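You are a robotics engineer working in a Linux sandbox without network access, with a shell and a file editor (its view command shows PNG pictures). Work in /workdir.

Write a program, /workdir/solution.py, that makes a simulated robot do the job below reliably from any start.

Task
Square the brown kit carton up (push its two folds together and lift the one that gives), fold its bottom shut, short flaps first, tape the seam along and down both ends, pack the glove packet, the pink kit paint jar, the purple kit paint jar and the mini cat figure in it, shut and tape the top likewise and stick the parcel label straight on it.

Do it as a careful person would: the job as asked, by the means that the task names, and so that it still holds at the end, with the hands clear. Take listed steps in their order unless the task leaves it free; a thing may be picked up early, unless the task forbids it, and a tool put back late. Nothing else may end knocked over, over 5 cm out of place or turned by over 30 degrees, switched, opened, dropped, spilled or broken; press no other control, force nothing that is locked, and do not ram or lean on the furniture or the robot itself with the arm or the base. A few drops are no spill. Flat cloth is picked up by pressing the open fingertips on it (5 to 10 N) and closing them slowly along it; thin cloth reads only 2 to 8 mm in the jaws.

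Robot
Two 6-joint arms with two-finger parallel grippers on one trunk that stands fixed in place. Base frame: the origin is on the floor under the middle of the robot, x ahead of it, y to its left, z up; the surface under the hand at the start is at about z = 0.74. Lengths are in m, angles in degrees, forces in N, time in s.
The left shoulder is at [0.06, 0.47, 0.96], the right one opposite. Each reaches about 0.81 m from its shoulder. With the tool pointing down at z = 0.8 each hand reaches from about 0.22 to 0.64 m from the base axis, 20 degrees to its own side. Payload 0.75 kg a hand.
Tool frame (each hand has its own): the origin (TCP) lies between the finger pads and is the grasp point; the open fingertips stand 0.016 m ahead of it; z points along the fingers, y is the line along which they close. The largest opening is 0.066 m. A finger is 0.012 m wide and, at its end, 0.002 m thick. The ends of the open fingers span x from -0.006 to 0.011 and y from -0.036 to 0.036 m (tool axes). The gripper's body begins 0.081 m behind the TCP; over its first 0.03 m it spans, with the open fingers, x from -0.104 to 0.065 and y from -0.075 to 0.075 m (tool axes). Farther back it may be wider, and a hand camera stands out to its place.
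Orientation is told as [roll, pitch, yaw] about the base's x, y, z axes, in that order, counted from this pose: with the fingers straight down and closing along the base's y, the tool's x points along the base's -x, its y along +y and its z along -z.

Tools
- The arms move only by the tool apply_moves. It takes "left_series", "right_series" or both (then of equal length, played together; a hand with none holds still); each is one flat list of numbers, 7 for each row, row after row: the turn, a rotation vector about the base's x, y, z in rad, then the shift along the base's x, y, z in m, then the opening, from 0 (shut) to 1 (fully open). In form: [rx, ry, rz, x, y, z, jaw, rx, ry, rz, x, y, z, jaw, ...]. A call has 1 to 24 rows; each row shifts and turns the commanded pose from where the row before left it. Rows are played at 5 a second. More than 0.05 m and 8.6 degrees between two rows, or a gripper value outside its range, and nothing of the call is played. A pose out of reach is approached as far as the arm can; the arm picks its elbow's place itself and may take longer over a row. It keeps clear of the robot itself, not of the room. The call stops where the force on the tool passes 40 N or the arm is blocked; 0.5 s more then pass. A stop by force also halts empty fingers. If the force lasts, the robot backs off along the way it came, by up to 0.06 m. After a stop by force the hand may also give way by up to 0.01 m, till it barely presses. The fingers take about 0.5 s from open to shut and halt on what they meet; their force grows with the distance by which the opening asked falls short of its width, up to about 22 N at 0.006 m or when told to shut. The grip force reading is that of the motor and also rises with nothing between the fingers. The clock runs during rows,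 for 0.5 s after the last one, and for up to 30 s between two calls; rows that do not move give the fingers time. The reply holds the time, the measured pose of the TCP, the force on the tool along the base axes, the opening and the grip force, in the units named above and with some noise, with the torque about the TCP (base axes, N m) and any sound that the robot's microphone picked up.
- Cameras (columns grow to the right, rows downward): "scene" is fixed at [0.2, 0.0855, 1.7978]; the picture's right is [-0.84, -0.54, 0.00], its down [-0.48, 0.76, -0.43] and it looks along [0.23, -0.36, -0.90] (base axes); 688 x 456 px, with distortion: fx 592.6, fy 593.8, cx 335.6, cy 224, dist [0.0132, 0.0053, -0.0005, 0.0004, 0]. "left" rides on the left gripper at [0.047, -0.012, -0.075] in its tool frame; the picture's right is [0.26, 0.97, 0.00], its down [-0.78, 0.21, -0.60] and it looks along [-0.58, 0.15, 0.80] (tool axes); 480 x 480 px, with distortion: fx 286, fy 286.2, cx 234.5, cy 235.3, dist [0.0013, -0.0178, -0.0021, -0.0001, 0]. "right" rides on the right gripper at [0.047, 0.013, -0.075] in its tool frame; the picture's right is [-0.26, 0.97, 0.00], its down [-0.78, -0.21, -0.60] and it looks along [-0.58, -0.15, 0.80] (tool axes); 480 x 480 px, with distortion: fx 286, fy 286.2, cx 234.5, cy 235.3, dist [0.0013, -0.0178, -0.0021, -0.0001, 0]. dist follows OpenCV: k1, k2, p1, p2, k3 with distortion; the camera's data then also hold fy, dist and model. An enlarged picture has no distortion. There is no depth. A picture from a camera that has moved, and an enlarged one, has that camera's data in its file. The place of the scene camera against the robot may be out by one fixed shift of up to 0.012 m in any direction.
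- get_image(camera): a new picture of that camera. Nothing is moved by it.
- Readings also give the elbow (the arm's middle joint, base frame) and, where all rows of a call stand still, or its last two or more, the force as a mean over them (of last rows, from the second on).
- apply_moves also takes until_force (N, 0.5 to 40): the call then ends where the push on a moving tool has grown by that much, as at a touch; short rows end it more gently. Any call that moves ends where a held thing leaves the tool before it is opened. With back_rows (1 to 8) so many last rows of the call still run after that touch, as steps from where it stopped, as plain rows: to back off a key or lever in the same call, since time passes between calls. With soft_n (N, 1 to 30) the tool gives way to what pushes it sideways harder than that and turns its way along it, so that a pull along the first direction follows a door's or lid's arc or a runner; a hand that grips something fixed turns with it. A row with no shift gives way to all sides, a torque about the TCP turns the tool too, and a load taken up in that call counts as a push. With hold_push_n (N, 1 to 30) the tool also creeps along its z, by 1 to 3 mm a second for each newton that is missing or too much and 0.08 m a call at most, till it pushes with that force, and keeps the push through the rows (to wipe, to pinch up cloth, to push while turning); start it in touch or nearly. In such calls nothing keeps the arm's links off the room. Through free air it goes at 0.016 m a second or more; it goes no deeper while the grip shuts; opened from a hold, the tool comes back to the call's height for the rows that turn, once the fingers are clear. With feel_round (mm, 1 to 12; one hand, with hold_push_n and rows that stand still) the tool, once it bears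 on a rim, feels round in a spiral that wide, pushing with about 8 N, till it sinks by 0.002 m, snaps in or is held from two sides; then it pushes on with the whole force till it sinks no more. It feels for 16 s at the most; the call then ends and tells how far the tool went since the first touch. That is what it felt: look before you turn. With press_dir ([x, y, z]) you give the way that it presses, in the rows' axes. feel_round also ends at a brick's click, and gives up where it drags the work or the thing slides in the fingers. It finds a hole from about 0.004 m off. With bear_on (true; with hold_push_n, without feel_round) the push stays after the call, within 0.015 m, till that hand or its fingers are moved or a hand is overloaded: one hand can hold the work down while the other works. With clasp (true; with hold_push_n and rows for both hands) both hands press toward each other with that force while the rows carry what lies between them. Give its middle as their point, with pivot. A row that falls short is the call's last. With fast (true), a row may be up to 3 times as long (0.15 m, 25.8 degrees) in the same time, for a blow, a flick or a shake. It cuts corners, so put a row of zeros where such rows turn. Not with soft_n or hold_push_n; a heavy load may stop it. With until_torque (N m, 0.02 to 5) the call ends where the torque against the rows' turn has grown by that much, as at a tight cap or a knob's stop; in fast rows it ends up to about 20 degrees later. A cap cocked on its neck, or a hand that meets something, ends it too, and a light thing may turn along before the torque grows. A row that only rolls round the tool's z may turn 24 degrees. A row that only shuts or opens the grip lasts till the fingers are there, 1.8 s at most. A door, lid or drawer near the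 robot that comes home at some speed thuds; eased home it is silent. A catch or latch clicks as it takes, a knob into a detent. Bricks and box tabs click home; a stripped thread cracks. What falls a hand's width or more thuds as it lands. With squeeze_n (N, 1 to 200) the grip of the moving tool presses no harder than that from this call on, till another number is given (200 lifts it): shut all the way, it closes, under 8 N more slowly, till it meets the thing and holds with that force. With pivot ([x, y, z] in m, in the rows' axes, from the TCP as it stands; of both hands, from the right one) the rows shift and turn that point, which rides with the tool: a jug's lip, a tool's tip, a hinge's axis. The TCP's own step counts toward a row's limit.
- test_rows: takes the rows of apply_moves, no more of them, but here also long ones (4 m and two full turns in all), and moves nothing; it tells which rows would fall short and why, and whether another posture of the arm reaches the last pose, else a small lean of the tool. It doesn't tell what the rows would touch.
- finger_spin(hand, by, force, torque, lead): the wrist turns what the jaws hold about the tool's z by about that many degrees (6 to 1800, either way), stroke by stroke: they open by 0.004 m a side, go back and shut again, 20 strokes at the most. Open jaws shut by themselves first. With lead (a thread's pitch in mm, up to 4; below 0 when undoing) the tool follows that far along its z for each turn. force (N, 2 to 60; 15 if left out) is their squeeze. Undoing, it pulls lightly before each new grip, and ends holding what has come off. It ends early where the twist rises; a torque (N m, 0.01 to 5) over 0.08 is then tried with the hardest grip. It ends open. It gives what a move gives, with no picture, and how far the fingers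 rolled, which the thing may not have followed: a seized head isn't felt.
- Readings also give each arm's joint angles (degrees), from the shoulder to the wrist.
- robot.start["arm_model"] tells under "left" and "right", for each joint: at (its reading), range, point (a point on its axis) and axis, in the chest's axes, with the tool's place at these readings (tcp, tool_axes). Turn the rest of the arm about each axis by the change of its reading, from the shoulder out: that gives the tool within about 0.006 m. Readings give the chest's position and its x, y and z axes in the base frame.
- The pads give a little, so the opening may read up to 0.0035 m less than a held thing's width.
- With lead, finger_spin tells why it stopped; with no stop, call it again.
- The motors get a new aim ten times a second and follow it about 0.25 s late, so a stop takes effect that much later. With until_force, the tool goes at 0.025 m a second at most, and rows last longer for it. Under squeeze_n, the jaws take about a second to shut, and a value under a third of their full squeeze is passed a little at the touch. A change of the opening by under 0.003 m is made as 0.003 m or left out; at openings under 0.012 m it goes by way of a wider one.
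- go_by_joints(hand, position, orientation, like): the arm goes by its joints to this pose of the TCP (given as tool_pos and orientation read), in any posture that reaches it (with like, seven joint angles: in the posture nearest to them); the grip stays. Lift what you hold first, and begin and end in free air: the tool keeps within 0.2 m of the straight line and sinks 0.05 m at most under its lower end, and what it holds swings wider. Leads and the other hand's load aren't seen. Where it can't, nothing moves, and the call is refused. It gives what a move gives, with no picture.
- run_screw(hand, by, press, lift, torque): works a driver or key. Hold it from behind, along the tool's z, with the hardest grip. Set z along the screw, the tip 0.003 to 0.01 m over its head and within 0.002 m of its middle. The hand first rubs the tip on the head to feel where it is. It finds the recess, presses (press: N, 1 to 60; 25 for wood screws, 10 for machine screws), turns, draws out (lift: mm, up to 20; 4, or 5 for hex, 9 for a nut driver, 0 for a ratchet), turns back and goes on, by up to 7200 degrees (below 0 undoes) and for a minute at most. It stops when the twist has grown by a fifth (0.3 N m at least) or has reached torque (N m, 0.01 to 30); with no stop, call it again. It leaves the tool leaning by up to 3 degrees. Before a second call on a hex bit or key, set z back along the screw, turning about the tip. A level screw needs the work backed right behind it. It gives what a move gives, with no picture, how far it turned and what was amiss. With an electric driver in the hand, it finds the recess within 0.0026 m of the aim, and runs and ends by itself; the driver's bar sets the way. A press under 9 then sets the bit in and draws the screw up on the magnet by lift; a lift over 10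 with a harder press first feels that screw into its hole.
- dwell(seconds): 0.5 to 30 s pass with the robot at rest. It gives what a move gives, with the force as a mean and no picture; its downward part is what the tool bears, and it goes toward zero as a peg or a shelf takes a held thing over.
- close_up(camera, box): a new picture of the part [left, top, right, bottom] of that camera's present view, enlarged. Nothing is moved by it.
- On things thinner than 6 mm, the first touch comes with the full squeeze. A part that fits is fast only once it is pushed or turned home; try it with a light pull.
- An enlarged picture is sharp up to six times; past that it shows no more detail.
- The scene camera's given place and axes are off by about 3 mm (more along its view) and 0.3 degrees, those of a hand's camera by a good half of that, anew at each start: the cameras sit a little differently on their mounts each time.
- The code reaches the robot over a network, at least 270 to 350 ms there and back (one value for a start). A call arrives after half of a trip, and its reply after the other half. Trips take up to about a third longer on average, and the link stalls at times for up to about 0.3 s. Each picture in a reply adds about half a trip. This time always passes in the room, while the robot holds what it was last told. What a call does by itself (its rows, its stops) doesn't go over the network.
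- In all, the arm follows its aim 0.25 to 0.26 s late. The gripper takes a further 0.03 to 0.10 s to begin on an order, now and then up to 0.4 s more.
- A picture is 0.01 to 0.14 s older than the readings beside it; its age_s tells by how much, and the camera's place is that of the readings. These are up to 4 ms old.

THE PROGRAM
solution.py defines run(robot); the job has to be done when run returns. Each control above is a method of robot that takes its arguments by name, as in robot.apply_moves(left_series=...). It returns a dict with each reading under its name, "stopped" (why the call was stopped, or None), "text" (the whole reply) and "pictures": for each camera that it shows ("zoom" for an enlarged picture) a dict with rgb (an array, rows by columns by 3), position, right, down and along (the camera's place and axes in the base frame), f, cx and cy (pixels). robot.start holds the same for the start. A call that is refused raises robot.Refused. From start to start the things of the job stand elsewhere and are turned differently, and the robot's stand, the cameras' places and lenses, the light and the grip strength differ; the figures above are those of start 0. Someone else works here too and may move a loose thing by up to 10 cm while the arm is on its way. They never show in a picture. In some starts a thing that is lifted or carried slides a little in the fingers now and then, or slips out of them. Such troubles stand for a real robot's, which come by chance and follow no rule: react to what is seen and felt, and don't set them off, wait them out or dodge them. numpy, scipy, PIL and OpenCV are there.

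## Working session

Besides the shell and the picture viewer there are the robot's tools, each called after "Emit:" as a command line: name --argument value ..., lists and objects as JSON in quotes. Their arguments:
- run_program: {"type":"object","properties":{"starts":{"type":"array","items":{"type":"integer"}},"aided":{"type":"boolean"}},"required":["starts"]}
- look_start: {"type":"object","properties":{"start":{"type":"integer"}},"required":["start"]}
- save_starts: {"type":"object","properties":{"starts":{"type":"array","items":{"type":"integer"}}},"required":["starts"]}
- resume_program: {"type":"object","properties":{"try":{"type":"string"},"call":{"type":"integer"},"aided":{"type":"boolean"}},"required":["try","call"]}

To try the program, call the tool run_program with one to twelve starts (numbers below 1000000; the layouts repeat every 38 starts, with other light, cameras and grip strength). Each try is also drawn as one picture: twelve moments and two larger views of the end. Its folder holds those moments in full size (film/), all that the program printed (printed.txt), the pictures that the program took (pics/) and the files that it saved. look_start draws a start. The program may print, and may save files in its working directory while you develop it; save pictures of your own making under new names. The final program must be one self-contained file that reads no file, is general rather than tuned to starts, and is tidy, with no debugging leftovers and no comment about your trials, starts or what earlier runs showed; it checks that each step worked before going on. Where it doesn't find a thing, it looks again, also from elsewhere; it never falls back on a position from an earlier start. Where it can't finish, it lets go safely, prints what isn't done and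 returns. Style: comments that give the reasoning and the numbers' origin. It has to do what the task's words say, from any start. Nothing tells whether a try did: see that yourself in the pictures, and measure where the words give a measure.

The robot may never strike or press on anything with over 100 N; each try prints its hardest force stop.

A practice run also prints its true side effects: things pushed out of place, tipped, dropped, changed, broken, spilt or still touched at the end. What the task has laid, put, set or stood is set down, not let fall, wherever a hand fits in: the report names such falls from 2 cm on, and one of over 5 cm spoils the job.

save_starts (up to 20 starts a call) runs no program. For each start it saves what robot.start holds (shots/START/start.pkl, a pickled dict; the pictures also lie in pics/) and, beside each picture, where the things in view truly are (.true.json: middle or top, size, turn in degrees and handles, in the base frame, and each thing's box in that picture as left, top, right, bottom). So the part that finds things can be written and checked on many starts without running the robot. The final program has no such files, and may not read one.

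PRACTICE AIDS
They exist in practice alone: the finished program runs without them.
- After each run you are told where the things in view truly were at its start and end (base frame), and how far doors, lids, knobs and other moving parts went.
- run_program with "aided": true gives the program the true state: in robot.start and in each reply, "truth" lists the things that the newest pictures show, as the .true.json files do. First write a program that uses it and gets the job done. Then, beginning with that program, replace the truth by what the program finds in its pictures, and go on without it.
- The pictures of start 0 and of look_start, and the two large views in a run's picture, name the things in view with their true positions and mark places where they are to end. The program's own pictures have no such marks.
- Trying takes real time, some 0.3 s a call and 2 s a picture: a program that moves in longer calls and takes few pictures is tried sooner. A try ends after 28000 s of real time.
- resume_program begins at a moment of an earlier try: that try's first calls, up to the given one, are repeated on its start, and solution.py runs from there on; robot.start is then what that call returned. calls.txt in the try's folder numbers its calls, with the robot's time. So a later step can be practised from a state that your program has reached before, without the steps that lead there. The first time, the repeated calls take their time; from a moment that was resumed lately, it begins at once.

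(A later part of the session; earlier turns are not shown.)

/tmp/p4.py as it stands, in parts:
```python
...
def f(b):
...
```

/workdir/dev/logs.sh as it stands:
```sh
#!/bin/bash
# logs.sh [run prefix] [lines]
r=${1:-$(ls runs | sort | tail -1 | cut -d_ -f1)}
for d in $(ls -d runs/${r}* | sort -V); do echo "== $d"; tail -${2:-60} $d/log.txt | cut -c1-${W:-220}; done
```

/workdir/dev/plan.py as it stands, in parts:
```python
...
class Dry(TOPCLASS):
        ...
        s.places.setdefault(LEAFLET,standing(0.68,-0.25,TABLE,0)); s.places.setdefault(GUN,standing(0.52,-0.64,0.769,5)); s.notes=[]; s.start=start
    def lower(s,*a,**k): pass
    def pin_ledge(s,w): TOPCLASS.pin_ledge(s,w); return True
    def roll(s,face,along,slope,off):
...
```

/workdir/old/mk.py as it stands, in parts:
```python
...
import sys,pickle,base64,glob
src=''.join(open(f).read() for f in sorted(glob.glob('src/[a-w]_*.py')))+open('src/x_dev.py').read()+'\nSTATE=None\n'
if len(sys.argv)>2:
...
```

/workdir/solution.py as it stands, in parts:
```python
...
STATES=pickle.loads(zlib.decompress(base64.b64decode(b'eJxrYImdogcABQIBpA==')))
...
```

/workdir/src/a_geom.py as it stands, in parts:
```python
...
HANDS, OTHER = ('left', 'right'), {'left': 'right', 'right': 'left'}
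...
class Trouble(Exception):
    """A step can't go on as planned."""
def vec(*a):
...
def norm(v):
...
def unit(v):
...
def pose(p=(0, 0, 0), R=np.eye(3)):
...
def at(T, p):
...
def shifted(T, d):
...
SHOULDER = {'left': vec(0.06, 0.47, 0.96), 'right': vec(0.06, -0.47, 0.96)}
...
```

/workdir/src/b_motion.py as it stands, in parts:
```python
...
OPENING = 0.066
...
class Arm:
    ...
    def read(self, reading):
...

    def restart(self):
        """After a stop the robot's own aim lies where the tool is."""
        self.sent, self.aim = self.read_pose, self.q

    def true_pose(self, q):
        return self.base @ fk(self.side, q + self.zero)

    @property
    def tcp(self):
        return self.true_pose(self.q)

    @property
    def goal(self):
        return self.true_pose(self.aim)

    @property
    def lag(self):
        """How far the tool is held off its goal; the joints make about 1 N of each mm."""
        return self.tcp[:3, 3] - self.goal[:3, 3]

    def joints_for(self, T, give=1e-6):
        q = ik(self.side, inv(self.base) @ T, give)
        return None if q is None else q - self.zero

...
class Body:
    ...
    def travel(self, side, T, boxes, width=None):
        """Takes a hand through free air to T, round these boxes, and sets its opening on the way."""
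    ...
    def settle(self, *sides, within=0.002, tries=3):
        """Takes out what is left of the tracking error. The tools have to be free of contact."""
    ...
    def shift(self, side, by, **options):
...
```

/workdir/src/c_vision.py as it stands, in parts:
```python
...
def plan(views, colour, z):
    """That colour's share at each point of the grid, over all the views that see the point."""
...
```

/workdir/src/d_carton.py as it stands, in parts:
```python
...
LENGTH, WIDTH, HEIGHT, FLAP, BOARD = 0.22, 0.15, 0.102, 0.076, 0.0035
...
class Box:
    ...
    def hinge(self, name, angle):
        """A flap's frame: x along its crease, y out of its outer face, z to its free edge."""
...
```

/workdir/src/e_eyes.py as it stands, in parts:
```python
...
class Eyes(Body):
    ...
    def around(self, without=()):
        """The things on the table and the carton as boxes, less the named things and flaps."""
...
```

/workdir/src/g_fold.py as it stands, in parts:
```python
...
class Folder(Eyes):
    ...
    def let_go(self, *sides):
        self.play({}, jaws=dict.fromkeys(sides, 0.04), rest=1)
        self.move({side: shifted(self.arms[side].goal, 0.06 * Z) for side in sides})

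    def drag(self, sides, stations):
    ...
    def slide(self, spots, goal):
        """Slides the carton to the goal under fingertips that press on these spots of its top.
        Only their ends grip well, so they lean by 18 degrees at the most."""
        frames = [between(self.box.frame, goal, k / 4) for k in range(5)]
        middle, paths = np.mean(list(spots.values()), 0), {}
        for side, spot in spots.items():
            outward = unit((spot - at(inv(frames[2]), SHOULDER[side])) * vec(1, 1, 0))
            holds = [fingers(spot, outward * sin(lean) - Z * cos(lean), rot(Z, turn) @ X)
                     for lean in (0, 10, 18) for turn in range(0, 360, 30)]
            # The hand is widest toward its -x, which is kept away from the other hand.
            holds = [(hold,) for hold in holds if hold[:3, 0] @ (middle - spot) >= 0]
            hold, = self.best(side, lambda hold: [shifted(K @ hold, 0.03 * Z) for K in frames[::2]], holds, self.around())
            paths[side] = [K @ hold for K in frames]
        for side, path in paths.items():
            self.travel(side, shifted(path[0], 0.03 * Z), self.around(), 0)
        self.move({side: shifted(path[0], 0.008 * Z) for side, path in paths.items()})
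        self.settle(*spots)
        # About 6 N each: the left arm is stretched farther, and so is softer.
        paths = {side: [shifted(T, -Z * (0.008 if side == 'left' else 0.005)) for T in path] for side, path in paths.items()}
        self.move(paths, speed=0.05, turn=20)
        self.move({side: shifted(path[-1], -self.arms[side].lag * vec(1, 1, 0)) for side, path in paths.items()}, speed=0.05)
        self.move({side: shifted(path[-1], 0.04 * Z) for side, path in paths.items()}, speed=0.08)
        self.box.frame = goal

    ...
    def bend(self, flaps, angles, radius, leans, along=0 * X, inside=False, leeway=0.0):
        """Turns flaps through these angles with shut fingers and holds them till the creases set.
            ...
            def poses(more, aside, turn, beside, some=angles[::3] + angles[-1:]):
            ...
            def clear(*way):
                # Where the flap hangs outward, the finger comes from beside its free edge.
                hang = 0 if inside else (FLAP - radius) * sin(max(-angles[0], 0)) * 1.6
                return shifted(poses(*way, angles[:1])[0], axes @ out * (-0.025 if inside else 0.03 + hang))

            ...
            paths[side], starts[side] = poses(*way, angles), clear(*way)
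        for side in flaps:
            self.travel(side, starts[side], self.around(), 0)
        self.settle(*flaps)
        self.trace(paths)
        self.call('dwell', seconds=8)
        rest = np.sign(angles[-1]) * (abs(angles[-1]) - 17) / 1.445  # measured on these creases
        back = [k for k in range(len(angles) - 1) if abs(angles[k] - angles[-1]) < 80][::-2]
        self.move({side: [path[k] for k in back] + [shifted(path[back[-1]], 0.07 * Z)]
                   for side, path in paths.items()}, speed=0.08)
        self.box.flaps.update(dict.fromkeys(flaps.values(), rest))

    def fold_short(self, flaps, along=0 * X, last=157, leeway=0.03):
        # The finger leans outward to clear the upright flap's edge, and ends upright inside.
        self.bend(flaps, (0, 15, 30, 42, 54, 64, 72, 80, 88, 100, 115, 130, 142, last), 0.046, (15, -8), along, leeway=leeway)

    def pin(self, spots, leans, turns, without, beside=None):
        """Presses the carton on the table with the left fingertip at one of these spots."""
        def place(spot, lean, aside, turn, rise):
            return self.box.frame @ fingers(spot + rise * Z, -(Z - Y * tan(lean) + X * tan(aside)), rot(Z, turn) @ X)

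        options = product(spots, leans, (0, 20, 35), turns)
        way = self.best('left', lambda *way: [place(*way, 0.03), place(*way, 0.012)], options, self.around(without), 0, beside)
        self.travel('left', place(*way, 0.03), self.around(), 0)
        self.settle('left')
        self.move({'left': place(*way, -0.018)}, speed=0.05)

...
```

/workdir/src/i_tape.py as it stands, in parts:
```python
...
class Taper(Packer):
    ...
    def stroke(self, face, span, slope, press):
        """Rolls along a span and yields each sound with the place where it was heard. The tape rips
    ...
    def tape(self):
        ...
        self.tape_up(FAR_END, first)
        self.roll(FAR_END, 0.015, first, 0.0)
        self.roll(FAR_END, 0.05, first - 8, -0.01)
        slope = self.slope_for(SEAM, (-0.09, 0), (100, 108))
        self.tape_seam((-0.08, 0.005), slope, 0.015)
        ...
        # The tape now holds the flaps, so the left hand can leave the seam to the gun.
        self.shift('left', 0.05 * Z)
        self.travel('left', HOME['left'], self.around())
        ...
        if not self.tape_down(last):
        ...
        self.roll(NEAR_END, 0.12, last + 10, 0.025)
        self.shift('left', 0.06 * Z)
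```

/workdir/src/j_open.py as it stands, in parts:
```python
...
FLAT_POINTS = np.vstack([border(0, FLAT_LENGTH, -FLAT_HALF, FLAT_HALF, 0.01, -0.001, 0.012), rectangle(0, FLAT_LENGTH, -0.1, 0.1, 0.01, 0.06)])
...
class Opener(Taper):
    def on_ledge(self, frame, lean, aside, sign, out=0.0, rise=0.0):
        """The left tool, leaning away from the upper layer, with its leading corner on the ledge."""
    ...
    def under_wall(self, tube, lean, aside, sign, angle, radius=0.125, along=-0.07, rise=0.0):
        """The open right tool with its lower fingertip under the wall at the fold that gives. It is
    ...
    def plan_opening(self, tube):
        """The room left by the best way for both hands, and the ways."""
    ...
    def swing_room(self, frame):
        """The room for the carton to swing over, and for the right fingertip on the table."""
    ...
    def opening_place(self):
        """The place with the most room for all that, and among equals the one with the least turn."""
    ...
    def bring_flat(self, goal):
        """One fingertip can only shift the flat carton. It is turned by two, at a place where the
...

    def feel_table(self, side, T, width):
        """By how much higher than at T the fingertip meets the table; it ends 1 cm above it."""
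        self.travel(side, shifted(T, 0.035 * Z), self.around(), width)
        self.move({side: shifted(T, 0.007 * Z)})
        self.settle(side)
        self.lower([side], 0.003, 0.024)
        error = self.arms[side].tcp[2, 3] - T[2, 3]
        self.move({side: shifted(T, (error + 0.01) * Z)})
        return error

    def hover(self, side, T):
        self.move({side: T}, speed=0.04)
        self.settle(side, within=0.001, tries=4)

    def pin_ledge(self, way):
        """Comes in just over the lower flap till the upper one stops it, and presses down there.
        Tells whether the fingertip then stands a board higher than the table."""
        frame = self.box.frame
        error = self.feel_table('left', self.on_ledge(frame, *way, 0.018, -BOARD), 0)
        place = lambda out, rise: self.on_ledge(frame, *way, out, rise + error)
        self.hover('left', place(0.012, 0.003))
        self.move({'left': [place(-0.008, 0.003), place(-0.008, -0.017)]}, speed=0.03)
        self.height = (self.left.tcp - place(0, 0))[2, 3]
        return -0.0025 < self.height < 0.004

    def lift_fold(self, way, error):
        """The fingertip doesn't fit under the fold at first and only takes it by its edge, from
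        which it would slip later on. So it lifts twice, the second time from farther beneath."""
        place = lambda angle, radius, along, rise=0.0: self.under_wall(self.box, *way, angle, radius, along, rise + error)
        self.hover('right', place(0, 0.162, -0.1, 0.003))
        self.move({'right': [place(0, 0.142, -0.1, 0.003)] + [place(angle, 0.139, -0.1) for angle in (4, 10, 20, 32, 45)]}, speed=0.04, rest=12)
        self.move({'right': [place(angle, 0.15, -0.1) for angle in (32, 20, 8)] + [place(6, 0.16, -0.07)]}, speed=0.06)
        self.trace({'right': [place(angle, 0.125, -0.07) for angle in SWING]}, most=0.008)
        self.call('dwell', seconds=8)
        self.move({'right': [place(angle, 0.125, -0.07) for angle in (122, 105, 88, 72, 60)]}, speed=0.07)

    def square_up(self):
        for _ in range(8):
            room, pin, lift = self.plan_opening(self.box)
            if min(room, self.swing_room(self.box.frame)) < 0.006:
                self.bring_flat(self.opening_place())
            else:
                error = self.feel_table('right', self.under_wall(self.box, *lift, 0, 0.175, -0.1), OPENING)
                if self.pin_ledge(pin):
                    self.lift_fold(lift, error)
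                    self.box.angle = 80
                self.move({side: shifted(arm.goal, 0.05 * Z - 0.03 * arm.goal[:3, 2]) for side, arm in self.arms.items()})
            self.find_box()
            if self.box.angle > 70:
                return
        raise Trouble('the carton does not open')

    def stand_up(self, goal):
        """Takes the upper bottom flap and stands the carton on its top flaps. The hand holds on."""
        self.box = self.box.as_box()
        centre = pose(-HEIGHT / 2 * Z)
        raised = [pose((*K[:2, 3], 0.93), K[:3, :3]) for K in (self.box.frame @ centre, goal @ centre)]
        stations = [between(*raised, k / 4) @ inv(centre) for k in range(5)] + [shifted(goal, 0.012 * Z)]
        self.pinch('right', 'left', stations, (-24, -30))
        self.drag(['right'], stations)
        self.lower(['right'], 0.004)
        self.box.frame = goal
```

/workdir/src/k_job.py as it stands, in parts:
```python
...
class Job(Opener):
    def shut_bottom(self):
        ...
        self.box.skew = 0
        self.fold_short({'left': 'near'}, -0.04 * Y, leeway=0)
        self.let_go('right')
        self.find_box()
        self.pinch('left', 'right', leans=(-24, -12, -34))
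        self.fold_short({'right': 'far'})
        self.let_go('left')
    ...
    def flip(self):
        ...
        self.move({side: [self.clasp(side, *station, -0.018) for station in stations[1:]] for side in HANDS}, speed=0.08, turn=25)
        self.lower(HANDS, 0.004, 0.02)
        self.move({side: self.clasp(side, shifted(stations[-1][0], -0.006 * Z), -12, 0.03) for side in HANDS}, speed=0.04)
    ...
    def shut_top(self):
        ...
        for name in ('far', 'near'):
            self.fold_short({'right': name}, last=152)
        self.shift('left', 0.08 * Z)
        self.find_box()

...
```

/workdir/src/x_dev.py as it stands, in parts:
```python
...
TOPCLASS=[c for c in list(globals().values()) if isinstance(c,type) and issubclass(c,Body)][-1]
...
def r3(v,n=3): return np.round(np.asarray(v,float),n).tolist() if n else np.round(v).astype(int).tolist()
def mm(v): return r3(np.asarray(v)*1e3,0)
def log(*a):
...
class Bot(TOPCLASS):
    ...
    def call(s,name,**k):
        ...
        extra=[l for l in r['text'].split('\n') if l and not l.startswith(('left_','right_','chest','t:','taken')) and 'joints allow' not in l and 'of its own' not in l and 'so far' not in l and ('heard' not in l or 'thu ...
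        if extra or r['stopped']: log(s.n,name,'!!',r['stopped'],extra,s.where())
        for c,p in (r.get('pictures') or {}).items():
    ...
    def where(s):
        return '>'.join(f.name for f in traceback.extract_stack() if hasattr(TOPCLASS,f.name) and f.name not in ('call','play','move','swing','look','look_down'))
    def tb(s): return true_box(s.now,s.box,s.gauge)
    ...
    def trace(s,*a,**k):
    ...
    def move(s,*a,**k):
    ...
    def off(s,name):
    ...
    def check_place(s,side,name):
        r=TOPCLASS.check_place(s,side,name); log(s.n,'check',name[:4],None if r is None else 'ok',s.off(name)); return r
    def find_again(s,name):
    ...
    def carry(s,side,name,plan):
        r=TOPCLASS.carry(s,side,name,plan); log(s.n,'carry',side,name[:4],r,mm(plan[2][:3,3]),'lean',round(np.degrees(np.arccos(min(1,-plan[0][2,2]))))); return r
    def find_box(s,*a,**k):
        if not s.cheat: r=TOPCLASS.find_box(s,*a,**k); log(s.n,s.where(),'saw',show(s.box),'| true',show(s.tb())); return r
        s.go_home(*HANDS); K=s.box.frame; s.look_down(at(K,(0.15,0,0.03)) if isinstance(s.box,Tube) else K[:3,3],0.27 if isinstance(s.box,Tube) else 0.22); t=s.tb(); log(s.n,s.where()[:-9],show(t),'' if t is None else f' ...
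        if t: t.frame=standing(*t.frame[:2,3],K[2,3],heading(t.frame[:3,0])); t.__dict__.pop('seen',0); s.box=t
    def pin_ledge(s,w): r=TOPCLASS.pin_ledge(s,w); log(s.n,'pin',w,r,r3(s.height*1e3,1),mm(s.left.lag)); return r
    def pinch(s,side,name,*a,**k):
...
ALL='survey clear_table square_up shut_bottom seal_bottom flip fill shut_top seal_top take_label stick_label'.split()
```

```bash
cd /workdir; W=200 dev/logs.sh 082 40
```

```text
== runs/082_start1
87 check pink ok [2, 0]
105 carry left pink True [592, 378, 765] lean 16
115  [536, -65, 738] h-113.3 a2.0 d[8, -17],-2
122 apply_moves !! stopped in row 1 (right hand): the force on the tool passed its limit at 50 N (the readings are from after the stop); the commanded pose is now the measured one [] square_up>feel_ta
124 apply_moves !! stopped in row 1 (right hand): the force on the tool passed its limit at 46 N (the readings are from after the stop); the commanded pose is now the measured one [] square_up>feel_ta
126 apply_moves !! stopped in row 1 (right hand): the force on the tool passed its limit at 40 N (the readings are from after the stop); the commanded pose is now the measured one [] square_up>feel_ta
141 pin (44, 20, 1) False -3.9 [4, -7, 13]
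145  [534, -61, 738] h-113.6 a2.0 d[-2, 4],-0
152 apply_moves !! stopped in row 1 (right hand): the force on the tool passed its limit at 50 N (the readings are from after the stop); the commanded pose is now the measured one [] square_up>feel_ta
154 apply_moves !! stopped in row 1 (right hand): the force on the tool passed its limit at 50 N (the readings are from after the stop); the commanded pose is now the measured one [] square_up>feel_ta
170 pin (44, 20, 1) False -2.7 [5, -6, 14]
174  [531, -58, 738] h-113.8 a2.0 d[-3, 3],-0
183 apply_moves !! stopped in row 1 (right hand): the force on the tool passed its limit at 47 N (the readings are from after the stop); the commanded pose is now the measured one [] square_up>feel_ta
185 apply_moves !! stopped in row 1 (right hand): the force on the tool passed its limit at 47 N (the readings are from after the stop); the commanded pose is now the measured one [] square_up>feel_ta
200 pin (44, 20, 1) False -6.8 [7, -4, 10]
204  [529, -56, 738] h-113.7 a2.0 d[-2, 2],0
212 apply_moves !! stopped in row 1 (right hand): the force on the tool passed its limit at 40 N (the readings are from after the stop); the commanded pose is now the measured one [] square_up>feel_ta
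214 apply_moves !! stopped in row 1 (right hand): the force on the tool passed its limit at 47 N (the readings are from after the stop); the commanded pose is now the measured one [] square_up>feel_ta
216 apply_moves !! stopped in row 1 (right hand): the force on the tool passed its limit at 45 N (the readings are from after the stop); the commanded pose is now the measured one [] square_up>feel_ta
230 pin (44, 20, 1) True -0.9 [8, -8, 16]
253  [539, -52, 738] h-115.9 a2.0 d[10, 3],-2
260 apply_moves !! stopped in row 1 (right hand): the force on the tool passed its limit at 48 N (the readings are from after the stop); the commanded pose is now the measured one [] square_up>feel_ta
261 apply_moves !! stopped in row 1 (right hand): the force on the tool passed its limit at 40 N (the readings are from after the stop); the commanded pose is now the measured one [] square_up>feel_ta
262 apply_moves !! stopped in row 1 (right hand): the force on the tool passed its limit at 46 N (the readings are from after the stop); the commanded pose is now the measured one [] square_up>feel_ta
263 apply_moves !! stopped in row 1 (right hand): the force on the tool passed its limit at 40 N (the readings are from after the stop); the commanded pose is now the measured one [] square_up>feel_ta
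264 apply_moves !! stopped in row 1 (right hand): the force on the tool passed its limit at 45 N (the readings are from after the stop); the commanded pose is now the measured one [] square_up>feel_ta
279 pin (44, 0, 1) False -2.5 [7, -14, 14]
283  [554, -62, 738] h-117.9 a2.0 d[15, -9],-2
289 apply_moves !! stopped in row 1 (right hand): the force on the tool passed its limit at 50 N (the readings are from after the stop); the commanded pose is now the measured one [] square_up>feel_ta
291 apply_moves !! stopped in row 1 (right hand): the force on the tool passed its limit at 50 N (the readings are from after the stop); the commanded pose is now the measured one [] square_up>feel_ta
293 apply_moves !! stopped in row 1 (right hand): the force on the tool passed its limit at 55 N (the readings are from after the stop); the commanded pose is now the measured one [] square_up>feel_ta
309 pin (44, 0, 1) True -1.1 [9, -15, 16]
334  [577, -71, 740] h-118.9 a91.8 d[23, -9],-1
371 sh [340, -113, 917] h79.0 sk-7.9 n1 f1 l0 r0 d[5, -46],-13
402 sh [342, -62, 917] h79.8 sk-7.7 n1 f1 l1 r-1 d[2, 52],1
411 sh [385, -152, 917] h137.0 sk-4.3 n1 f1 l1 r-0 d[5, -2],-0
411 best seal>fold_long>bend>best left [0.0, -40.0, 290.0, -0.6] 3
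429  [388, -148, 917] h150.4 sk4.4 n-4 f-2 l38 r47 d[3, 4],13
487 tape  F F F F F F F F
TROUBLE seal_bottom Trouble('the tape does not stick to the end of the carton') seal_bottom>seal>tape>tape>tape_up 
== runs/082_start4
flat [516, -81, 740] h-117.6 a2.0 gauge [-2, -1, 0] 0.1 edges 0.224 0.464 labe[2, -2, 0] tape[-2, -1, 2] pink[2, -1] purp[0, 0] glov[1, -1, 0] cat [0, 0, -3]
40 check glov ok [4, -2, 0]
55 carry left glov True [340, 402, 753] lean 0
60 check pink ok [2, -1]
76 carry left pink True [448, 426, 765] lean 16
78 check cat  ok [2, -3, -3]
94 carry left cat  True [532, 426, 778] lean 0
99 apply_moves !! stopped in row 1 (right hand): the force on the tool passed its limit at 42 N (the readings are from after the stop); the commanded pose is now the measured one [] square_up>feel_tab
100 apply_moves !! stopped in row 1 (right hand): the force on the tool passed its limit at 47 N (the readings are from after the stop); the commanded pose is now the measured one [] square_up>feel_ta
101 apply_moves !! stopped in row 1 (right hand): the force on the tool passed its limit at 46 N (the readings are from after the stop); the commanded pose is now the measured one [] square_up>feel_ta
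104 apply_moves !! stopped in row 1 (right hand): the force on the tool passed its limit at 50 N (the readings are from after the stop); the commanded pose is now the measured one [] square_up>feel_ta
120 pin (44, 0, 1) True -0.3 [4, -8, 17]
143  [529, -83, 741] h-119.2 a91.4 d[13, -3],-2
180 sh [347, -116, 917] h91.1 sk-8.7 n1 f1 l-1 r0 d[12, -48],-1
185 best shut_bottom>fold_short>bend>best right [10.0, 4.0, 325.0, 0.3] 3
207 sh [327, -65, 917] h89.6 sk-7.4 n1 f1 l-1 r-0 d[-20, 51],-1
216 sh [395, -141, 917] h135.6 sk0.4 n1 f1 l-1 r-1 d[15, 9],-1
TROUBLE seal_bottom Trouble('the left hand cannot reach [ 0.41 -0.07  1.05]') seal_bottom>seal>fold_long>bend>move>move 
== runs/082_start5
flat [418, -47, 740] h-90.4 a2.0 gauge [-6, -1, 0] -0.2 edges 0.216 0.464 labe[1, 0, 0] tape[-2, 2, 4] pink[1, -1] purp[0, 0] glov[0, -1, 0] cat [0, -1, 4]
40 check pink ok [2, 0]
58 carry left pink True [328, 426, 765] lean 0
63 check glov ok [0, -2, 0]
75 carry left glov True [436, 402, 753] lean 0
78 check purp ok [0, 0]
87 carry left purp False [556, 426, 765] lean 44
91 check purp ok [0, 0]
105 carry left purp True [556, 426, 765] lean 44
116  [497, -32, 738] h-99.9 a2.0 d[-3, 4],1
141 pin (44, 20, 1) False 7.3 [6, -8, 24]
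145  [497, -31, 738] h-100.2 a2.0 d[-1, 1],-0
152 apply_moves !! stopped in row 1 (right hand): the force on the tool passed its limit at 40 N (the readings are from after the stop); the commanded pose is now the measured one [] square_up>feel_ta
170 pin (44, 20, 1) True -2.4 [5, -4, 15]
176 apply_moves !! stopped in row 18 (left hand): the force on the tool passed its limit at 41 N (the readings are from after the stop); the commanded pose is now the measured one [] square_up>lift_fo
196  [516, -28, 738] h-103.1 a2.0 d[19, 3],-3
221 pin (44, 30, 1) False 7.1 [4, -8, 24]
225  [513, -26, 738] h-103.2 a2.0 d[-3, 2],-0
232 apply_moves !! stopped in row 1 (right hand): the force on the tool passed its limit at 43 N (the readings are from after the stop); the commanded pose is now the measured one [] square_up>feel_ta
235 apply_moves !! stopped in row 1 (right hand): the force on the tool passed its limit at 40 N (the readings are from after the stop); the commanded pose is now the measured one [] square_up>feel_ta
252 pin (44, 20, 1) True -1.4 [2, -6, 16]
276  [526, -25, 741] h-104.9 a91.5 d[13, 1],-2
310 apply_moves !! stopped in row 11 (left hand): the force on the tool passed its limit at 40 N (the readings are from after the stop) (hand on the other arm); the commanded pose is now the measured 
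315 sh [313, -45, 917] h103.5 sk1.9 n0 f1 l-1 r0 d[-22, 23],12
337 apply_moves !! stopped in row 2 (right hand): the force on the tool passed its limit at 40 N (the readings are from after the stop); the commanded pose is now the measured one [] shut_bottom>fold_
339 apply_moves !! stopped in row 4 (right hand): the force on the tool passed its limit at 47 N (the readings are from after the stop); the commanded pose is now the measured one [] shut_bottom>fold_
344 sh [277, 6, 917] h113.4 sk-10.6 n0 f1 l-1 r-1 d[-36, 51],10
354 sh [396, -149, 917] h134.3 sk0.4 n0 f1 l-1 r-1 d[16, 1],-3
354 best seal>fold_long>bend>best left [0.0, -30.0, 325.0, -0.3] 5
370  [392, -151, 917] h135.6 sk0.5 n-1 f1 l46 r54 d[-4, -2],1
407 apply_moves !! stopped in row 1 (right hand): the arm was blocked; the commanded pose is now the measured one [] seal>tape>tape>tape_seam>stroke>roll>roll
410 apply_moves !! stopped in row 1 (right hand): the arm was blocked; the commanded pose is now the measured one [] seal>tape>tape>tape_seam>stroke>roll>roll
411 apply_moves !! stopped in row 5 (right hand): the arm was blocked; the commanded pose is now the measured one [] seal>tape>tape>tape_seam>roll>roll
423 apply_moves !! stopped in row 1 (right hand): the arm was blocked; the commanded pose is now the measured one [] seal>tape>tape>tape_seam>stroke>roll>roll
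424 apply_moves !! stopped in row 5 (right hand): the arm was blocked; the commanded pose is now the measured one [] seal>tape>tape>tape_seam>roll>roll
435 apply_moves !! stopped in row 1 (right hand): the arm was blocked; the commanded pose is now the measured one [] seal>tape>tape>tape_seam>stroke>roll>roll
449 tape  F -23 -1 13 S -72 S S -38 S 5 S -52 S 5 S snap-82 S
TROUBLE seal_bottom Trouble('the tape does not stick to the seam') seal_bottom>seal>tape>tape>tape_seam 
== runs/082_start7
flat [406, -140, 740] h-78.1 a2.0 gauge [11, 3, 0] 0.2 edges 0.284 0.420 labe[-1, -1, 0] tape[0, 1, 2] pink[-1, -2] purp[0, -1] glov[-1, -1, 0] cat [-1, -2, -2]
39 check pink ok [0, -2]
57 carry left pink True [376, 378, 765] lean 0
62 check cat  ok [0, 0, 13]
74 carry left cat  True [460, 378, 778] lean 0
79 check glov ok [0, 0, 0]
97 carry left glov True [604, 354, 753] lean 44
101 check purp ok [0, 1]
113 carry right purp True [328, 20, 765] lean 34
119 check purp ok [1, -1]
133 carry left purp True [460, 306, 765] lean 0
152  [387, -122, 740] h-76.1 a2.0 d[-87, -62],32
170  [332, -71, 739] h-65.7 a2.0 d[-142, -11],42
190  [489, -29, 738] h-102.5 a2.0 d[-10, 6],5
201  [500, -31, 738] h-108.2 a2.0 d[1, 3],-0
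209  [526, -84, 740] h-108.2 a2.0 d[1, 1],0
217 apply_moves !! stopped in row 1 (right hand): the force on the tool passed its limit at 40 N (the readings are from after the stop); the commanded pose is now the measured one [] square_up>feel_ta
237 pin (44, 30, 1) False 5.6 [4, -10, 23]
241  [522, -80, 740] h-108.3 a2.0 d[-3, 4],-0
249 apply_moves !! stopped in row 1 (right hand): the force on the tool passed its limit at 48 N (the readings are from after the stop); the commanded pose is now the measured one [] square_up>feel_ta
250 apply_moves !! stopped in row 1 (right hand): the force on the tool passed its limit at 48 N (the readings are from after the stop); the commanded pose is now the measured one [] square_up>feel_ta
251 apply_moves !! stopped in row 1 (right hand): the force on the tool passed its limit at 48 N (the readings are from after the stop); the commanded pose is now the measured one [] square_up>feel_ta
252 apply_moves !! stopped in row 1 (right hand): the force on the tool passed its limit at 47 N (the readings are from after the stop); the commanded pose is now the measured one [] square_up>feel_ta
267 pin (44, 30, 1) False -4.1 [3, -5, 13]
271  [522, -76, 740] h-108.8 a2.0 d[-1, 4],-1
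279 apply_moves !! stopped in row 1 (right hand): the force on the tool passed its limit at 44 N (the readings are from after the stop); the commanded pose is now the measured one [] square_up>feel_ta
280 apply_moves !! stopped in row 1 (right hand): the force on the tool passed its limit at 45 N (the readings are from after the stop); the commanded pose is now the measured one [] square_up>feel_ta
281 apply_moves !! stopped in row 1 (right hand): the force on the tool passed its limit at 46 N (the readings are from after the stop); the commanded pose is now the measured one [] square_up>feel_ta
282 apply_moves !! stopped in row 1 (right hand): the force on the tool passed its limit at 45 N (the readings are from after the stop); the commanded pose is now the measured one [] square_up>feel_ta
293 pin (44, 30, 1) True -2.1 [4, -6, 15]
299 apply_moves !! stopped in row 4 (right hand): the force on the tool passed its limit at 55 N (the readings are from after the stop); the commanded pose is now the measured one [] square_up>lift_fo
319  [523, -79, 740] h-108.9 a2.0 d[1, -3],-0
TROUBLE square_up Trouble('the carton does not open') square_up 
== runs/082_start20
flat [488, -38, 740] h-103.9 a2.0 gauge [-3, 0, 0] 0.4 edges 0.272 0.516 labe[2, -2, -1] tape[-1, 1, 0] pink[2, -1] purp[2, -1] glov[1, 0, 0] cat [-1, -1, 4]
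40 check pink ok [3, -2]
57 carry left pink True [364, 450, 765] lean 0
60 check cat  ok [2, 0, 4]
73 carry left cat  True [448, 450, 778] lean 16
82 apply_moves !! stopped in row 1 (right hand): the force on the tool passed its limit at 42 N (the readings are from after the stop); the commanded pose is now the measured one [] square_up>feel_tab
84 apply_moves !! stopped in row 1 (right hand): the force on the tool passed its limit at 42 N (the readings are from after the stop); the commanded pose is now the measured one [] square_up>feel_tab
86 apply_moves !! stopped in row 1 (right hand): the force on the tool passed its limit at 40 N (the readings are from after the stop); the commanded pose is now the measured one [] square_up>feel_tab
89 apply_moves !! None ["left hand out of reach, approached as far as the arm can: row 1 (row 1: the arm would meet the robot's body; short by 0.01 m and 0.0 degrees)"] square_up>pin_ledge>pin_ledge>f
98 pin (40, 30, 1) False -8.5 [3, -2, 9]
102  [489, -39, 740] h-103.5 a2.0 d[0, -1],0
109 apply_moves !! stopped in row 1 (right hand): the force on the tool passed its limit at 48 N (the readings are from after the stop); the commanded pose is now the measured one [] square_up>feel_ta
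111 apply_moves !! stopped in row 1 (right hand): the force on the tool passed its limit at 46 N (the readings are from after the stop); the commanded pose is now the measured one [] square_up>feel_ta
119 apply_moves !! None ["left hand out of reach, approached as far as the arm can: row 1 (row 1: the arm would meet the robot's body; short by 0.006 m and 0.0 degrees)"] square_up>pin_ledge>pin_ledge
126 pin (40, 30, 1) True -2.4 [4, -5, 15]
132 apply_moves !! stopped in row 19 (left hand): the force on the tool passed its limit at 43 N (the readings are from after the stop); the commanded pose is now the measured one [] square_up>lift_fo
152  [510, -35, 738] h-104.0 a2.0 d[21, 5],-0
160 apply_moves !! stopped in row 1 (right hand): the force on the tool passed its limit at 49 N (the readings are from after the stop); the commanded pose is now the measured one [] square_up>feel_ta
162 apply_moves !! stopped in row 1 (right hand): the force on the tool passed its limit at 45 N (the readings are from after the stop); the commanded pose is now the measured one [] square_up>feel_ta
164 apply_moves !! stopped in row 1 (right hand): the force on the tool passed its limit at 44 N (the readings are from after the stop); the commanded pose is now the measured one [] square_up>feel_ta
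181 pin (44, 20, 1) True -0.6 [2, -5, 16]
205  [522, -33, 740] h-104.6 a91.4 d[12, 1],-1
238 apply_moves !! stopped in row 11 (left hand): the force on the tool passed its limit at 40 N (the readings are from after the stop) (hand on the other arm); the commanded pose is now the measured 
243 sh [317, -48, 915] h100.0 tilt2 sk3.4 n-0 f1 l-1 r0 d[-20, 20],8
264 apply_moves !! stopped in row 2 (right hand): the force on the tool passed its limit at 40 N (the readings are from after the stop); the commanded pose is now the measured one [] shut_bottom>fold_
266 apply_moves !! stopped in row 4 (right hand): the force on the tool passed its limit at 40 N (the readings are from after the stop); the commanded pose is now the measured one [] shut_bottom>fold_
271 sh [290, 4, 914] h108.6 tilt3 sk-5.2 n-0 f1 l-1 r-1 d[-27, 52],9
280 sh [394, -250, 853] h-144.4 tilt90 sk9.1 n-1 f1? l-1 r-1 d[14, -100],79
TROUBLE seal_bottom Trouble('the left hand has no room') seal_bottom>seal>fold_long>bend>best>best 
== runs/082_start35
flat [470, 11, 740] h-89.4 a2.0 gauge [-3, 5, 0] 0.6 edges 0.272 0.524 labe[1, -1, 0] tape[0, 1, 2] pink[1, -1] purp[1, -1] glov[1, -1, 0] cat [1, -2, -7]
38 check pink ok [2, -1]
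52 carry left pink True [364, 450, 765] lean 24
74 pin (40, 30, 1) False 6.9 [3, -9, 24]
78  [471, 10, 738] h-89.7 a2.0 d[0, -1],-0
103 pin (40, 30, 1) False 6.3 [2, -10, 23]
107  [479, 4, 738] h-90.0 a2.0 d[9, -6],-0
128 pin (44, 30, 1) True -0.3 [2, -7, 17]
155  [489, 9, 740] h-90.2 a91.5 d[10, 4],-0
190 sh [346, -119, 917] h86.2 sk-9.7 n1 f1 l-0 r0 d[9, -51],-6
195 best shut_bottom>fold_short>bend>best right [10.0, 8.0, 335.0, -0.3] 4
220 sh [326, -82, 915] h96.0 sk-5.6 n1 f5 l-0 r-1 d[-20, 37],10
231 sh [396, -149, 917] h133.1 sk-0.7 n1 f5 l-0 r-1 d[16, 1],-4
231 best seal>fold_long>bend>best left [0.0, -30.0, 325.0, -0.3] 4
240 apply_moves !! stopped in row 2 (left hand): the arm was blocked; the commanded pose is now the measured one [] seal>fold_long>bend>trace>trace
242 apply_moves !! stopped in row 9 (left hand): the arm was blocked; the commanded pose is now the measured one [] seal>fold_long>bend
245  [318, -374, 936] h179.4 tilt28 sk8.0 n1 f5 l1 r-1 d[-77, -225],46
TROUBLE seal_bottom Trouble('the left hand has no room') seal_bottom>seal>hold_seam>best>best 
```

```bash
cd /workdir; ls runs/082_start4/film runs/082_start4/pics | head -70 | tr '\n' ' '; sed -n 143,182p runs/082_start4/calls.txt | cut -c1-150
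```

```text
runs/082_start4/film: 00_0s.png 01_22s.png 02_50s.png 03_79s.png 04_101s.png 05_127s.png 06_160s.png 07_198s.png 08_248s.png 09_297s.png 10_371s.png 11_427s.png  runs/082_start4/pics: 000_left.json 000_left.png 000_right.json 000_right.png 000_scene.json 000_scene.png 003_scene.json 003_scene.png 004_zoom.json 004_zoom.png 005_zoom.json 005_zoom.png 007_left.json 007_left.png 010_left.json 010_left.png 012_left.json 012_left.png 015_left.json 015_left.png 019_left.json 019_left.png 022_left.json 022_left.png 025_right.json 025_right.png 028_right.json 028_right.png 031_right.json 031_right.png 035_right.json 035_right.png 039_right.json 039_right.png 042_right.json 042_right.png 044_scene.json 044_scene.png 050_left.json 050_left.png 075_left.json 075_left.png 097_left.json 097_left.png 172_zoom.json 172_zoom.png 213_zoom.json 213_zoom.png 243_zoom.json 243_zoom.png 253_zoom.json 253_zoom.png 269_scene.json 269_scene.png 143 259.8 s close_up
144 266.0 s apply_moves
145 267.7 s apply_moves
146 269.3 s apply_moves
147 274.9 s apply_moves
148 278.7 s apply_moves
149 279.8 s apply_moves
150 280.8 s apply_moves
151 281.9 s apply_moves
152 282.9 s apply_moves
153 283.9 s apply_moves
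154 285.0 s apply_moves
155 286.0 s apply_moves
156 288.5 s apply_moves
157 289.5 s apply_moves
158 290.5 s apply_moves
159 291.6 s apply_moves
160 293.0 s apply_moves
161 294.2 s apply_moves
162 295.4 s apply_moves
163 296.7 s apply_moves
164 297.9 s apply_moves
165 299.0 s apply_moves
166 300.0 s apply_moves
167 301.0 s apply_moves
168 302.1 s apply_moves
169 303.3 s apply_moves
170 304.5 s apply_moves
171 305.7 s apply_moves
172 306.8 s apply_moves
173 308.0 s apply_moves
174 316.9 s dwell
175 319.9 s apply_moves
176 321.5 s apply_moves
177 322.9 s apply_moves
178 325.4 s apply_moves
179 328.9 s apply_moves
180 329.2 s close_up
181 333.1 s apply_moves
182 334.1 s apply_moves
```

View /workdir/runs/082_start4/film.png

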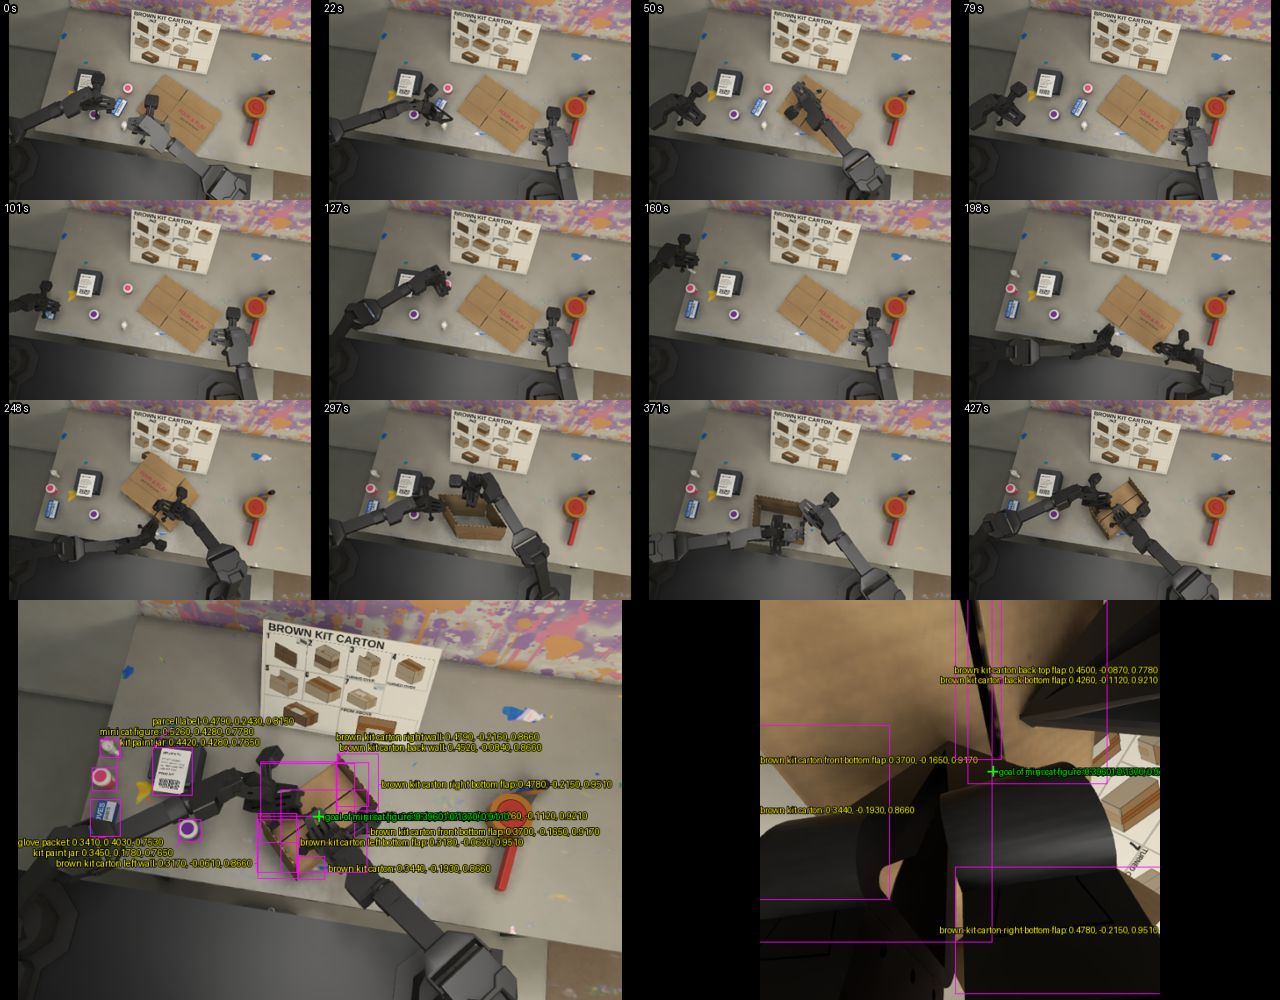

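```bash
cd /workdir
python3 - <<'E'
p='src/b_motion.py'; s=open(p).read()
a=s.index('    def lower(')
s=s[:a]+'''    def back_off(self, *sides, by=0.04):
        """Goes up and back, which needs less reach than straight up."""
        goals = {side: self.arms[side].goal for side in sides}
        self.move({side: shifted(T, by * unit(Z - T[:3, 2])) for side, T in goals.items()}, speed=0.1)

    def lower(self, sides, force=3.5, most=0.045):
        """Goes down in small steps until each hand bears with about that force."""
        arms = [self.arms[side] for side in sides]
        wanted = {arm: arm.lag[2] + max(force / arm.stiffness, 0.0025) for arm in arms}
        floor = {arm: arm.goal[2, 3] - most for arm in arms}
        while arms:
            steps = {arm: np.clip(wanted[arm] - arm.lag[2] + 0.0005, 0.002, 0.012) for arm in arms}
            if not self.move({arm.side: shifted(arm.goal, -steps[arm] * Z) for arm in arms}, speed=0.04):
                return
            arms = [arm for arm in arms if arm.lag[2] < wanted[arm] and arm.goal[2, 3] > floor[arm]]


'''
s=s.replace('''    def joints_for(self, T, give''','''    @property
    def stiffness(self):
        """In N/m, for a push from below; the shoulder gives most, at about 150 N m/rad."""
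        return 150 / norm((self.goal[:3, 3] - SHOULDER[self.side])[:2]) ** 2

    def joints_for(self, T, give''')
s=s.replace('''"""How far the tool is held off its goal; the joints make about 1 N of each mm."""''','''"""How far the tool is held off its goal."""''')
open(p,'w').write(s)

p='src/g_fold.py'; s=open(p).read()
s=s.replace("        self.move({side: shifted(self.arms[side].goal, 0.06 * Z) for side in sides})\n","        self.back_off(*sides, by=0.055)\n")
a=s.index("        self.move({side: shifted(path[0], 0.008 * Z)"); b=s.index("        self.box.frame = goal\n")
s=s[:a]+'''        self.move({side: shifted(path[0], 0.006 * Z) for side, path in paths.items()})
        self.settle(*spots)
        self.lower(spots, 4.5, 0.03)
        paths = {side: [shifted(T, Z * (self.arms[side].goal - path[0])[2, 3]) for T in path[1:]] for side, path in paths.items()}
        self.move(paths, speed=0.05, turn=20)
        self.move({side: shifted(path[-1], -self.arms[side].lag * vec(1, 1, 0)) for side, path in paths.items()}, speed=0.05)
        self.move({side: shifted(path[-1], 0.045 * Z) for side, path in paths.items()}, speed=0.08)
'''+s[b:]
s=s.replace('''                return shifted(poses(*way, angles[:1])[0], axes @ out * (-0.025 if inside else 0.03 + hang))''','''                normal = self.box.hinge(name, max(angles[0], 0))[:3, 1]
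                return shifted(poses(*way, angles[:1])[0], normal * (-0.025 if inside else 0.03 + hang))''')
s=s.replace('''        self.move({side: [path[k] for k in back] + [shifted(path[back[-1]], 0.07 * Z)]
                   for side, path in paths.items()}, speed=0.08)
''','''        self.move({side: [path[k] for k in back] for side, path in paths.items()}, speed=0.08)
        self.back_off(*flaps, by=0.02)
''')
a=s.index("    def fold_short("); b=s.index("    def pin(")
s=s[:a]+'''    def fold_short(self, side, name, last=157, along=0 * X):
        # The finger leans outward to clear the upright flap's edge, and ends upright inside.
        first = min(self.box.flaps[name] - 5, 60)
        angles = [angle for angle in (0, 15, 30, 42, 54, 64, 72, 80, 88, 100, 115, 130, 142, last) if angle > first - 8]
        self.bend({side: name}, angles, 0.046, (15, -8), along, leeway=0.03 - 0.6 * norm(along))

'''+s[b:]
open(p,'w').write(s)

p='src/j_open.py'; s=open(p).read()
a=s.index("    def feel_table("); b=s.index("    def lift_fold(")
s=s[:a]+'''    def feel_table(self, side, T, width):
        """By how much higher than at T the fingertip meets the table; it ends 8 mm above it."""
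        self.travel(side, shifted(T, 0.035 * Z), self.around(), width)
        self.move({side: shifted(T, 0.006 * Z)})
        self.settle(side)
        self.lower([side], 4, 0.035)
        error = self.arms[side].tcp[2, 3] - T[2, 3]
        self.move({side: shifted(T, (error + 0.008) * Z)})
        return error

    def pin_ledge(self, way, height):
        """Comes in at that height over the lower flap till the upper one stops it, and presses down
        there. Gives how far over the ledge the fingertip then stands: it is 3.5 mm lower on the
        table and 7.5 mm higher on the upper flap."""
        frame = self.box.frame
        error = self.feel_table('left', self.on_ledge(frame, *way, 0.024, -BOARD), 0)
        place = lambda out, rise: self.on_ledge(frame, *way, out, rise + error)
        self.trace({'left': [place(out, height) for out in (0.02, 0.017, 0.014, 0.011, 0.008, 0.005, 0.001, -0.004, -0.008)]})
        self.shift('left', -Z * (height + 0.017), speed=0.03)
        _, pushed, miss = (self.left.tcp - place(0, 0))[:3, 3] @ frame[:3, :3]
        self.box.frame = frame @ pose(max(pushed - 0.003, 0) * Y)
        return miss

'''+s[b:]
s=s.replace('''    def lift_fold(self, way, error):''','''    def lift_fold(self, way):''')
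s=s.replace('''        place = lambda angle, radius, along, rise=0.0: self.under_wall(self.box, *way, angle, radius, along, rise + error)
        self.hover('right', place(0, 0.162, -0.1, 0.003))
''','''        error = self.feel_table('right', self.under_wall(self.box, *way, 0, 0.175, -0.1), OPENING)
        place = lambda angle, radius, along, rise=0.0: self.under_wall(self.box, *way, angle, radius, along, rise + error)
        self.trace({'right': [place(0, radius, -0.1, 0.003) for radius in (0.172, 0.167, 0.162)]})
''')
s=s.replace('''        self.move({'right': [place(0, 0.142, -0.1, 0.003)] + [place(angle, 0.139, -0.1) for angle in (4, 10, 20, 32, 45)]}, speed=0.04, rest=12)
''','''        extra = (self.right.goal - place(0, 0.162, -0.1, 0.003))[:3, 3]
        path = [place(0, 0.142, -0.1, 0.003)] + [place(angle, 0.139, -0.1) for angle in (4, 10, 20, 32, 45)]
        if not self.move({'right': [shifted(T, extra) for T in path]}, speed=0.04, rest=12):
            return
''')
s=s.replace('''        self.call('dwell', seconds=8)
        self.move({'right': [place(angle, 0.125, -0.07) for angle in (122''','''        self.call('dwell', seconds=4)
        self.box.angle = 88
        self.move({'right': [place(angle, 0.125, -0.07) for angle in (122''')
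a=s.index("    def square_up("); b=s.index("    def stand_up(")
s=s[:a]+'''    def square_up(self):
        height, goal = 0.0025, None
        for _ in range(12):
            room, pin, lift = self.plan_opening(self.box)
            room = min(room, self.swing_room(self.box.frame))
            if room < 0.012:
                goal = self.opening_place() if goal is None else goal
            if room < 0.012 and (room < 0.004 or np.abs(at(self.box.frame, FLAT_POINTS) - at(goal, FLAT_POINTS)).max() > 0.012):
                self.bring_flat(goal)
            else:
                miss = self.pin_ledge(pin, height)
                if -0.0018 < miss < 0.003:
                    self.lift_fold(lift)
                    self.back_off('right')
                else:
                    height = np.clip(height - 0.0015 * np.sign(miss), -0.001, 0.006)
                self.back_off('left', by=0.06)
            self.find_box()
            if self.box.angle > 70:
                return
        raise Trouble('the carton does not open')

'''+s[b:]
s=s.replace("self.lower(['right'], 0.004)","self.lower(['right'])")
open(p,'w').write(s)

p='src/k_job.py'; s=open(p).read()
s=s.replace('''        self.fold_short({'left': 'near'}, -0.04 * Y, leeway=0)
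''','''        self.bend({'left': 'near'}, (0, 15, 30, 45, 60, 75, 90, 100), 0.063, (15, 5), -0.055 * Y)
        self.fold_short('left', 'near', along=-0.03 * Y)
''')
s=s.replace("self.fold_short({'right': 'far'})","self.fold_short('right', 'far')").replace("self.fold_short({'right': name}, last=152)","self.fold_short('right', name, 152)")
s=s.replace("self.shift('left', 0.08 * Z)\n        self.find_box()","self.back_off('left', by=0.05)\n        self.find_box()").replace("self.lower(HANDS, 0.004, 0.02)","self.lower(HANDS, 2.5, 0.02)")
open(p,'w').write(s)
p='src/i_tape.py'; s=open(p).read()
s=s.replace("self.shift('left', 0.05 * Z)","self.back_off('left', by=0.05)").replace("self.shift('left', 0.06 * Z)","self.back_off('left', by=0.05)")
open(p,'w').write(s)

p='src/x_dev.py'; s=open(p).read()
s=s.replace("def pin_ledge(s,w): r=TOPCLASS.pin_ledge(s,w); log(s.n,'pin',w,r,r3(s.height*1e3,1),mm(s.left.lag)); return r",
"def pin_ledge(s,w,h): r=TOPCLASS.pin_ledge(s,w,h); log(s.n,'pin',*w,f'h{h*1e3:.1f} miss {r*1e3:.1f} e{s.err*1e3:.0f}',mm(s.left.lag)); return r\n    def feel_table(s,*a): s.err=TOPCLASS.feel_table(s,*a); return s.err")
s=s.replace("""        if extra or r['stopped']: log(s.n,name,'!!',r['stopped'],extra,s.where())""","""        if extra or r['stopped']: log(s.n,'!!',re.sub(r'stopped in|: the force on the tool passed its limit|\\(the readings.*stop\\)|; the commanded pose.*|hand|, approached as far as the arm can','',f"{r['stopped'] or ''} {extra or ''}"),s.where())""")
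s=s.replace("""'>'.join(f.name for f in traceback.extract_stack() if hasattr(TOPCLASS,f.name) and f.name not in ('call','play','move','swing','look','look_down'))""","""'>'.join(dict.fromkeys(f.name for f in traceback.extract_stack() if hasattr(TOPCLASS,f.name) and f.name not in ('call','play','move','swing','look','look_down','find_box','best')))""")
s=s.replace("s.where()[:-9]","s.where()").replace("log(s.n,'check',name[:4],None if r is None else 'ok',s.off(name)); return r","(r is None or s.verbose) and log(s.n,'check',name[:4],None if r is None else 'ok',s.off(name)); return r")
s=s.replace("log(s.n,'carry',side","(not r or s.verbose) and log(s.n,'carry',side")
open(p,'w').write(s)
p='dev/plan.py'; s=open(p).read()
s=s.replace("def pin_ledge(s,w): TOPCLASS.pin_ledge(s,w); return True","def pin_ledge(s,w,h): K=s.box.frame; TOPCLASS.pin_ledge(s,w,h); s.box.frame=K; return 0")
open(p,'w').write(s)
E
cat > exp/f4.py <<'E'
def run(robot):
    b=Bot(robot,STATES); b.steps(*ALL[:4])
E
OMP_NUM_THREADS=1 timeout 570 python3 /tmp/p4.py 35 0 4 20| cut -c1-400; python3 dev/mk.py exp/f4.py 082 clear_table
```

```text
35 bend.r7 bend.l7  [464 calls 2500 rows 14s]
0 bend.r7 bend.l7  [530 calls 2751 rows 14s]
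4 bend.r7 bend.l7  [483 calls 2572 rows 13s]
20 bend.r7 bend.l7  [482 calls 2531 rows 12s]
resume runs/082_start1 call 105
resume runs/082_start20 call 73
resume runs/082_start35 call 52
resume runs/082_start4 call 94
resume runs/082_start5 call 105
resume runs/082_start7 call 133
```

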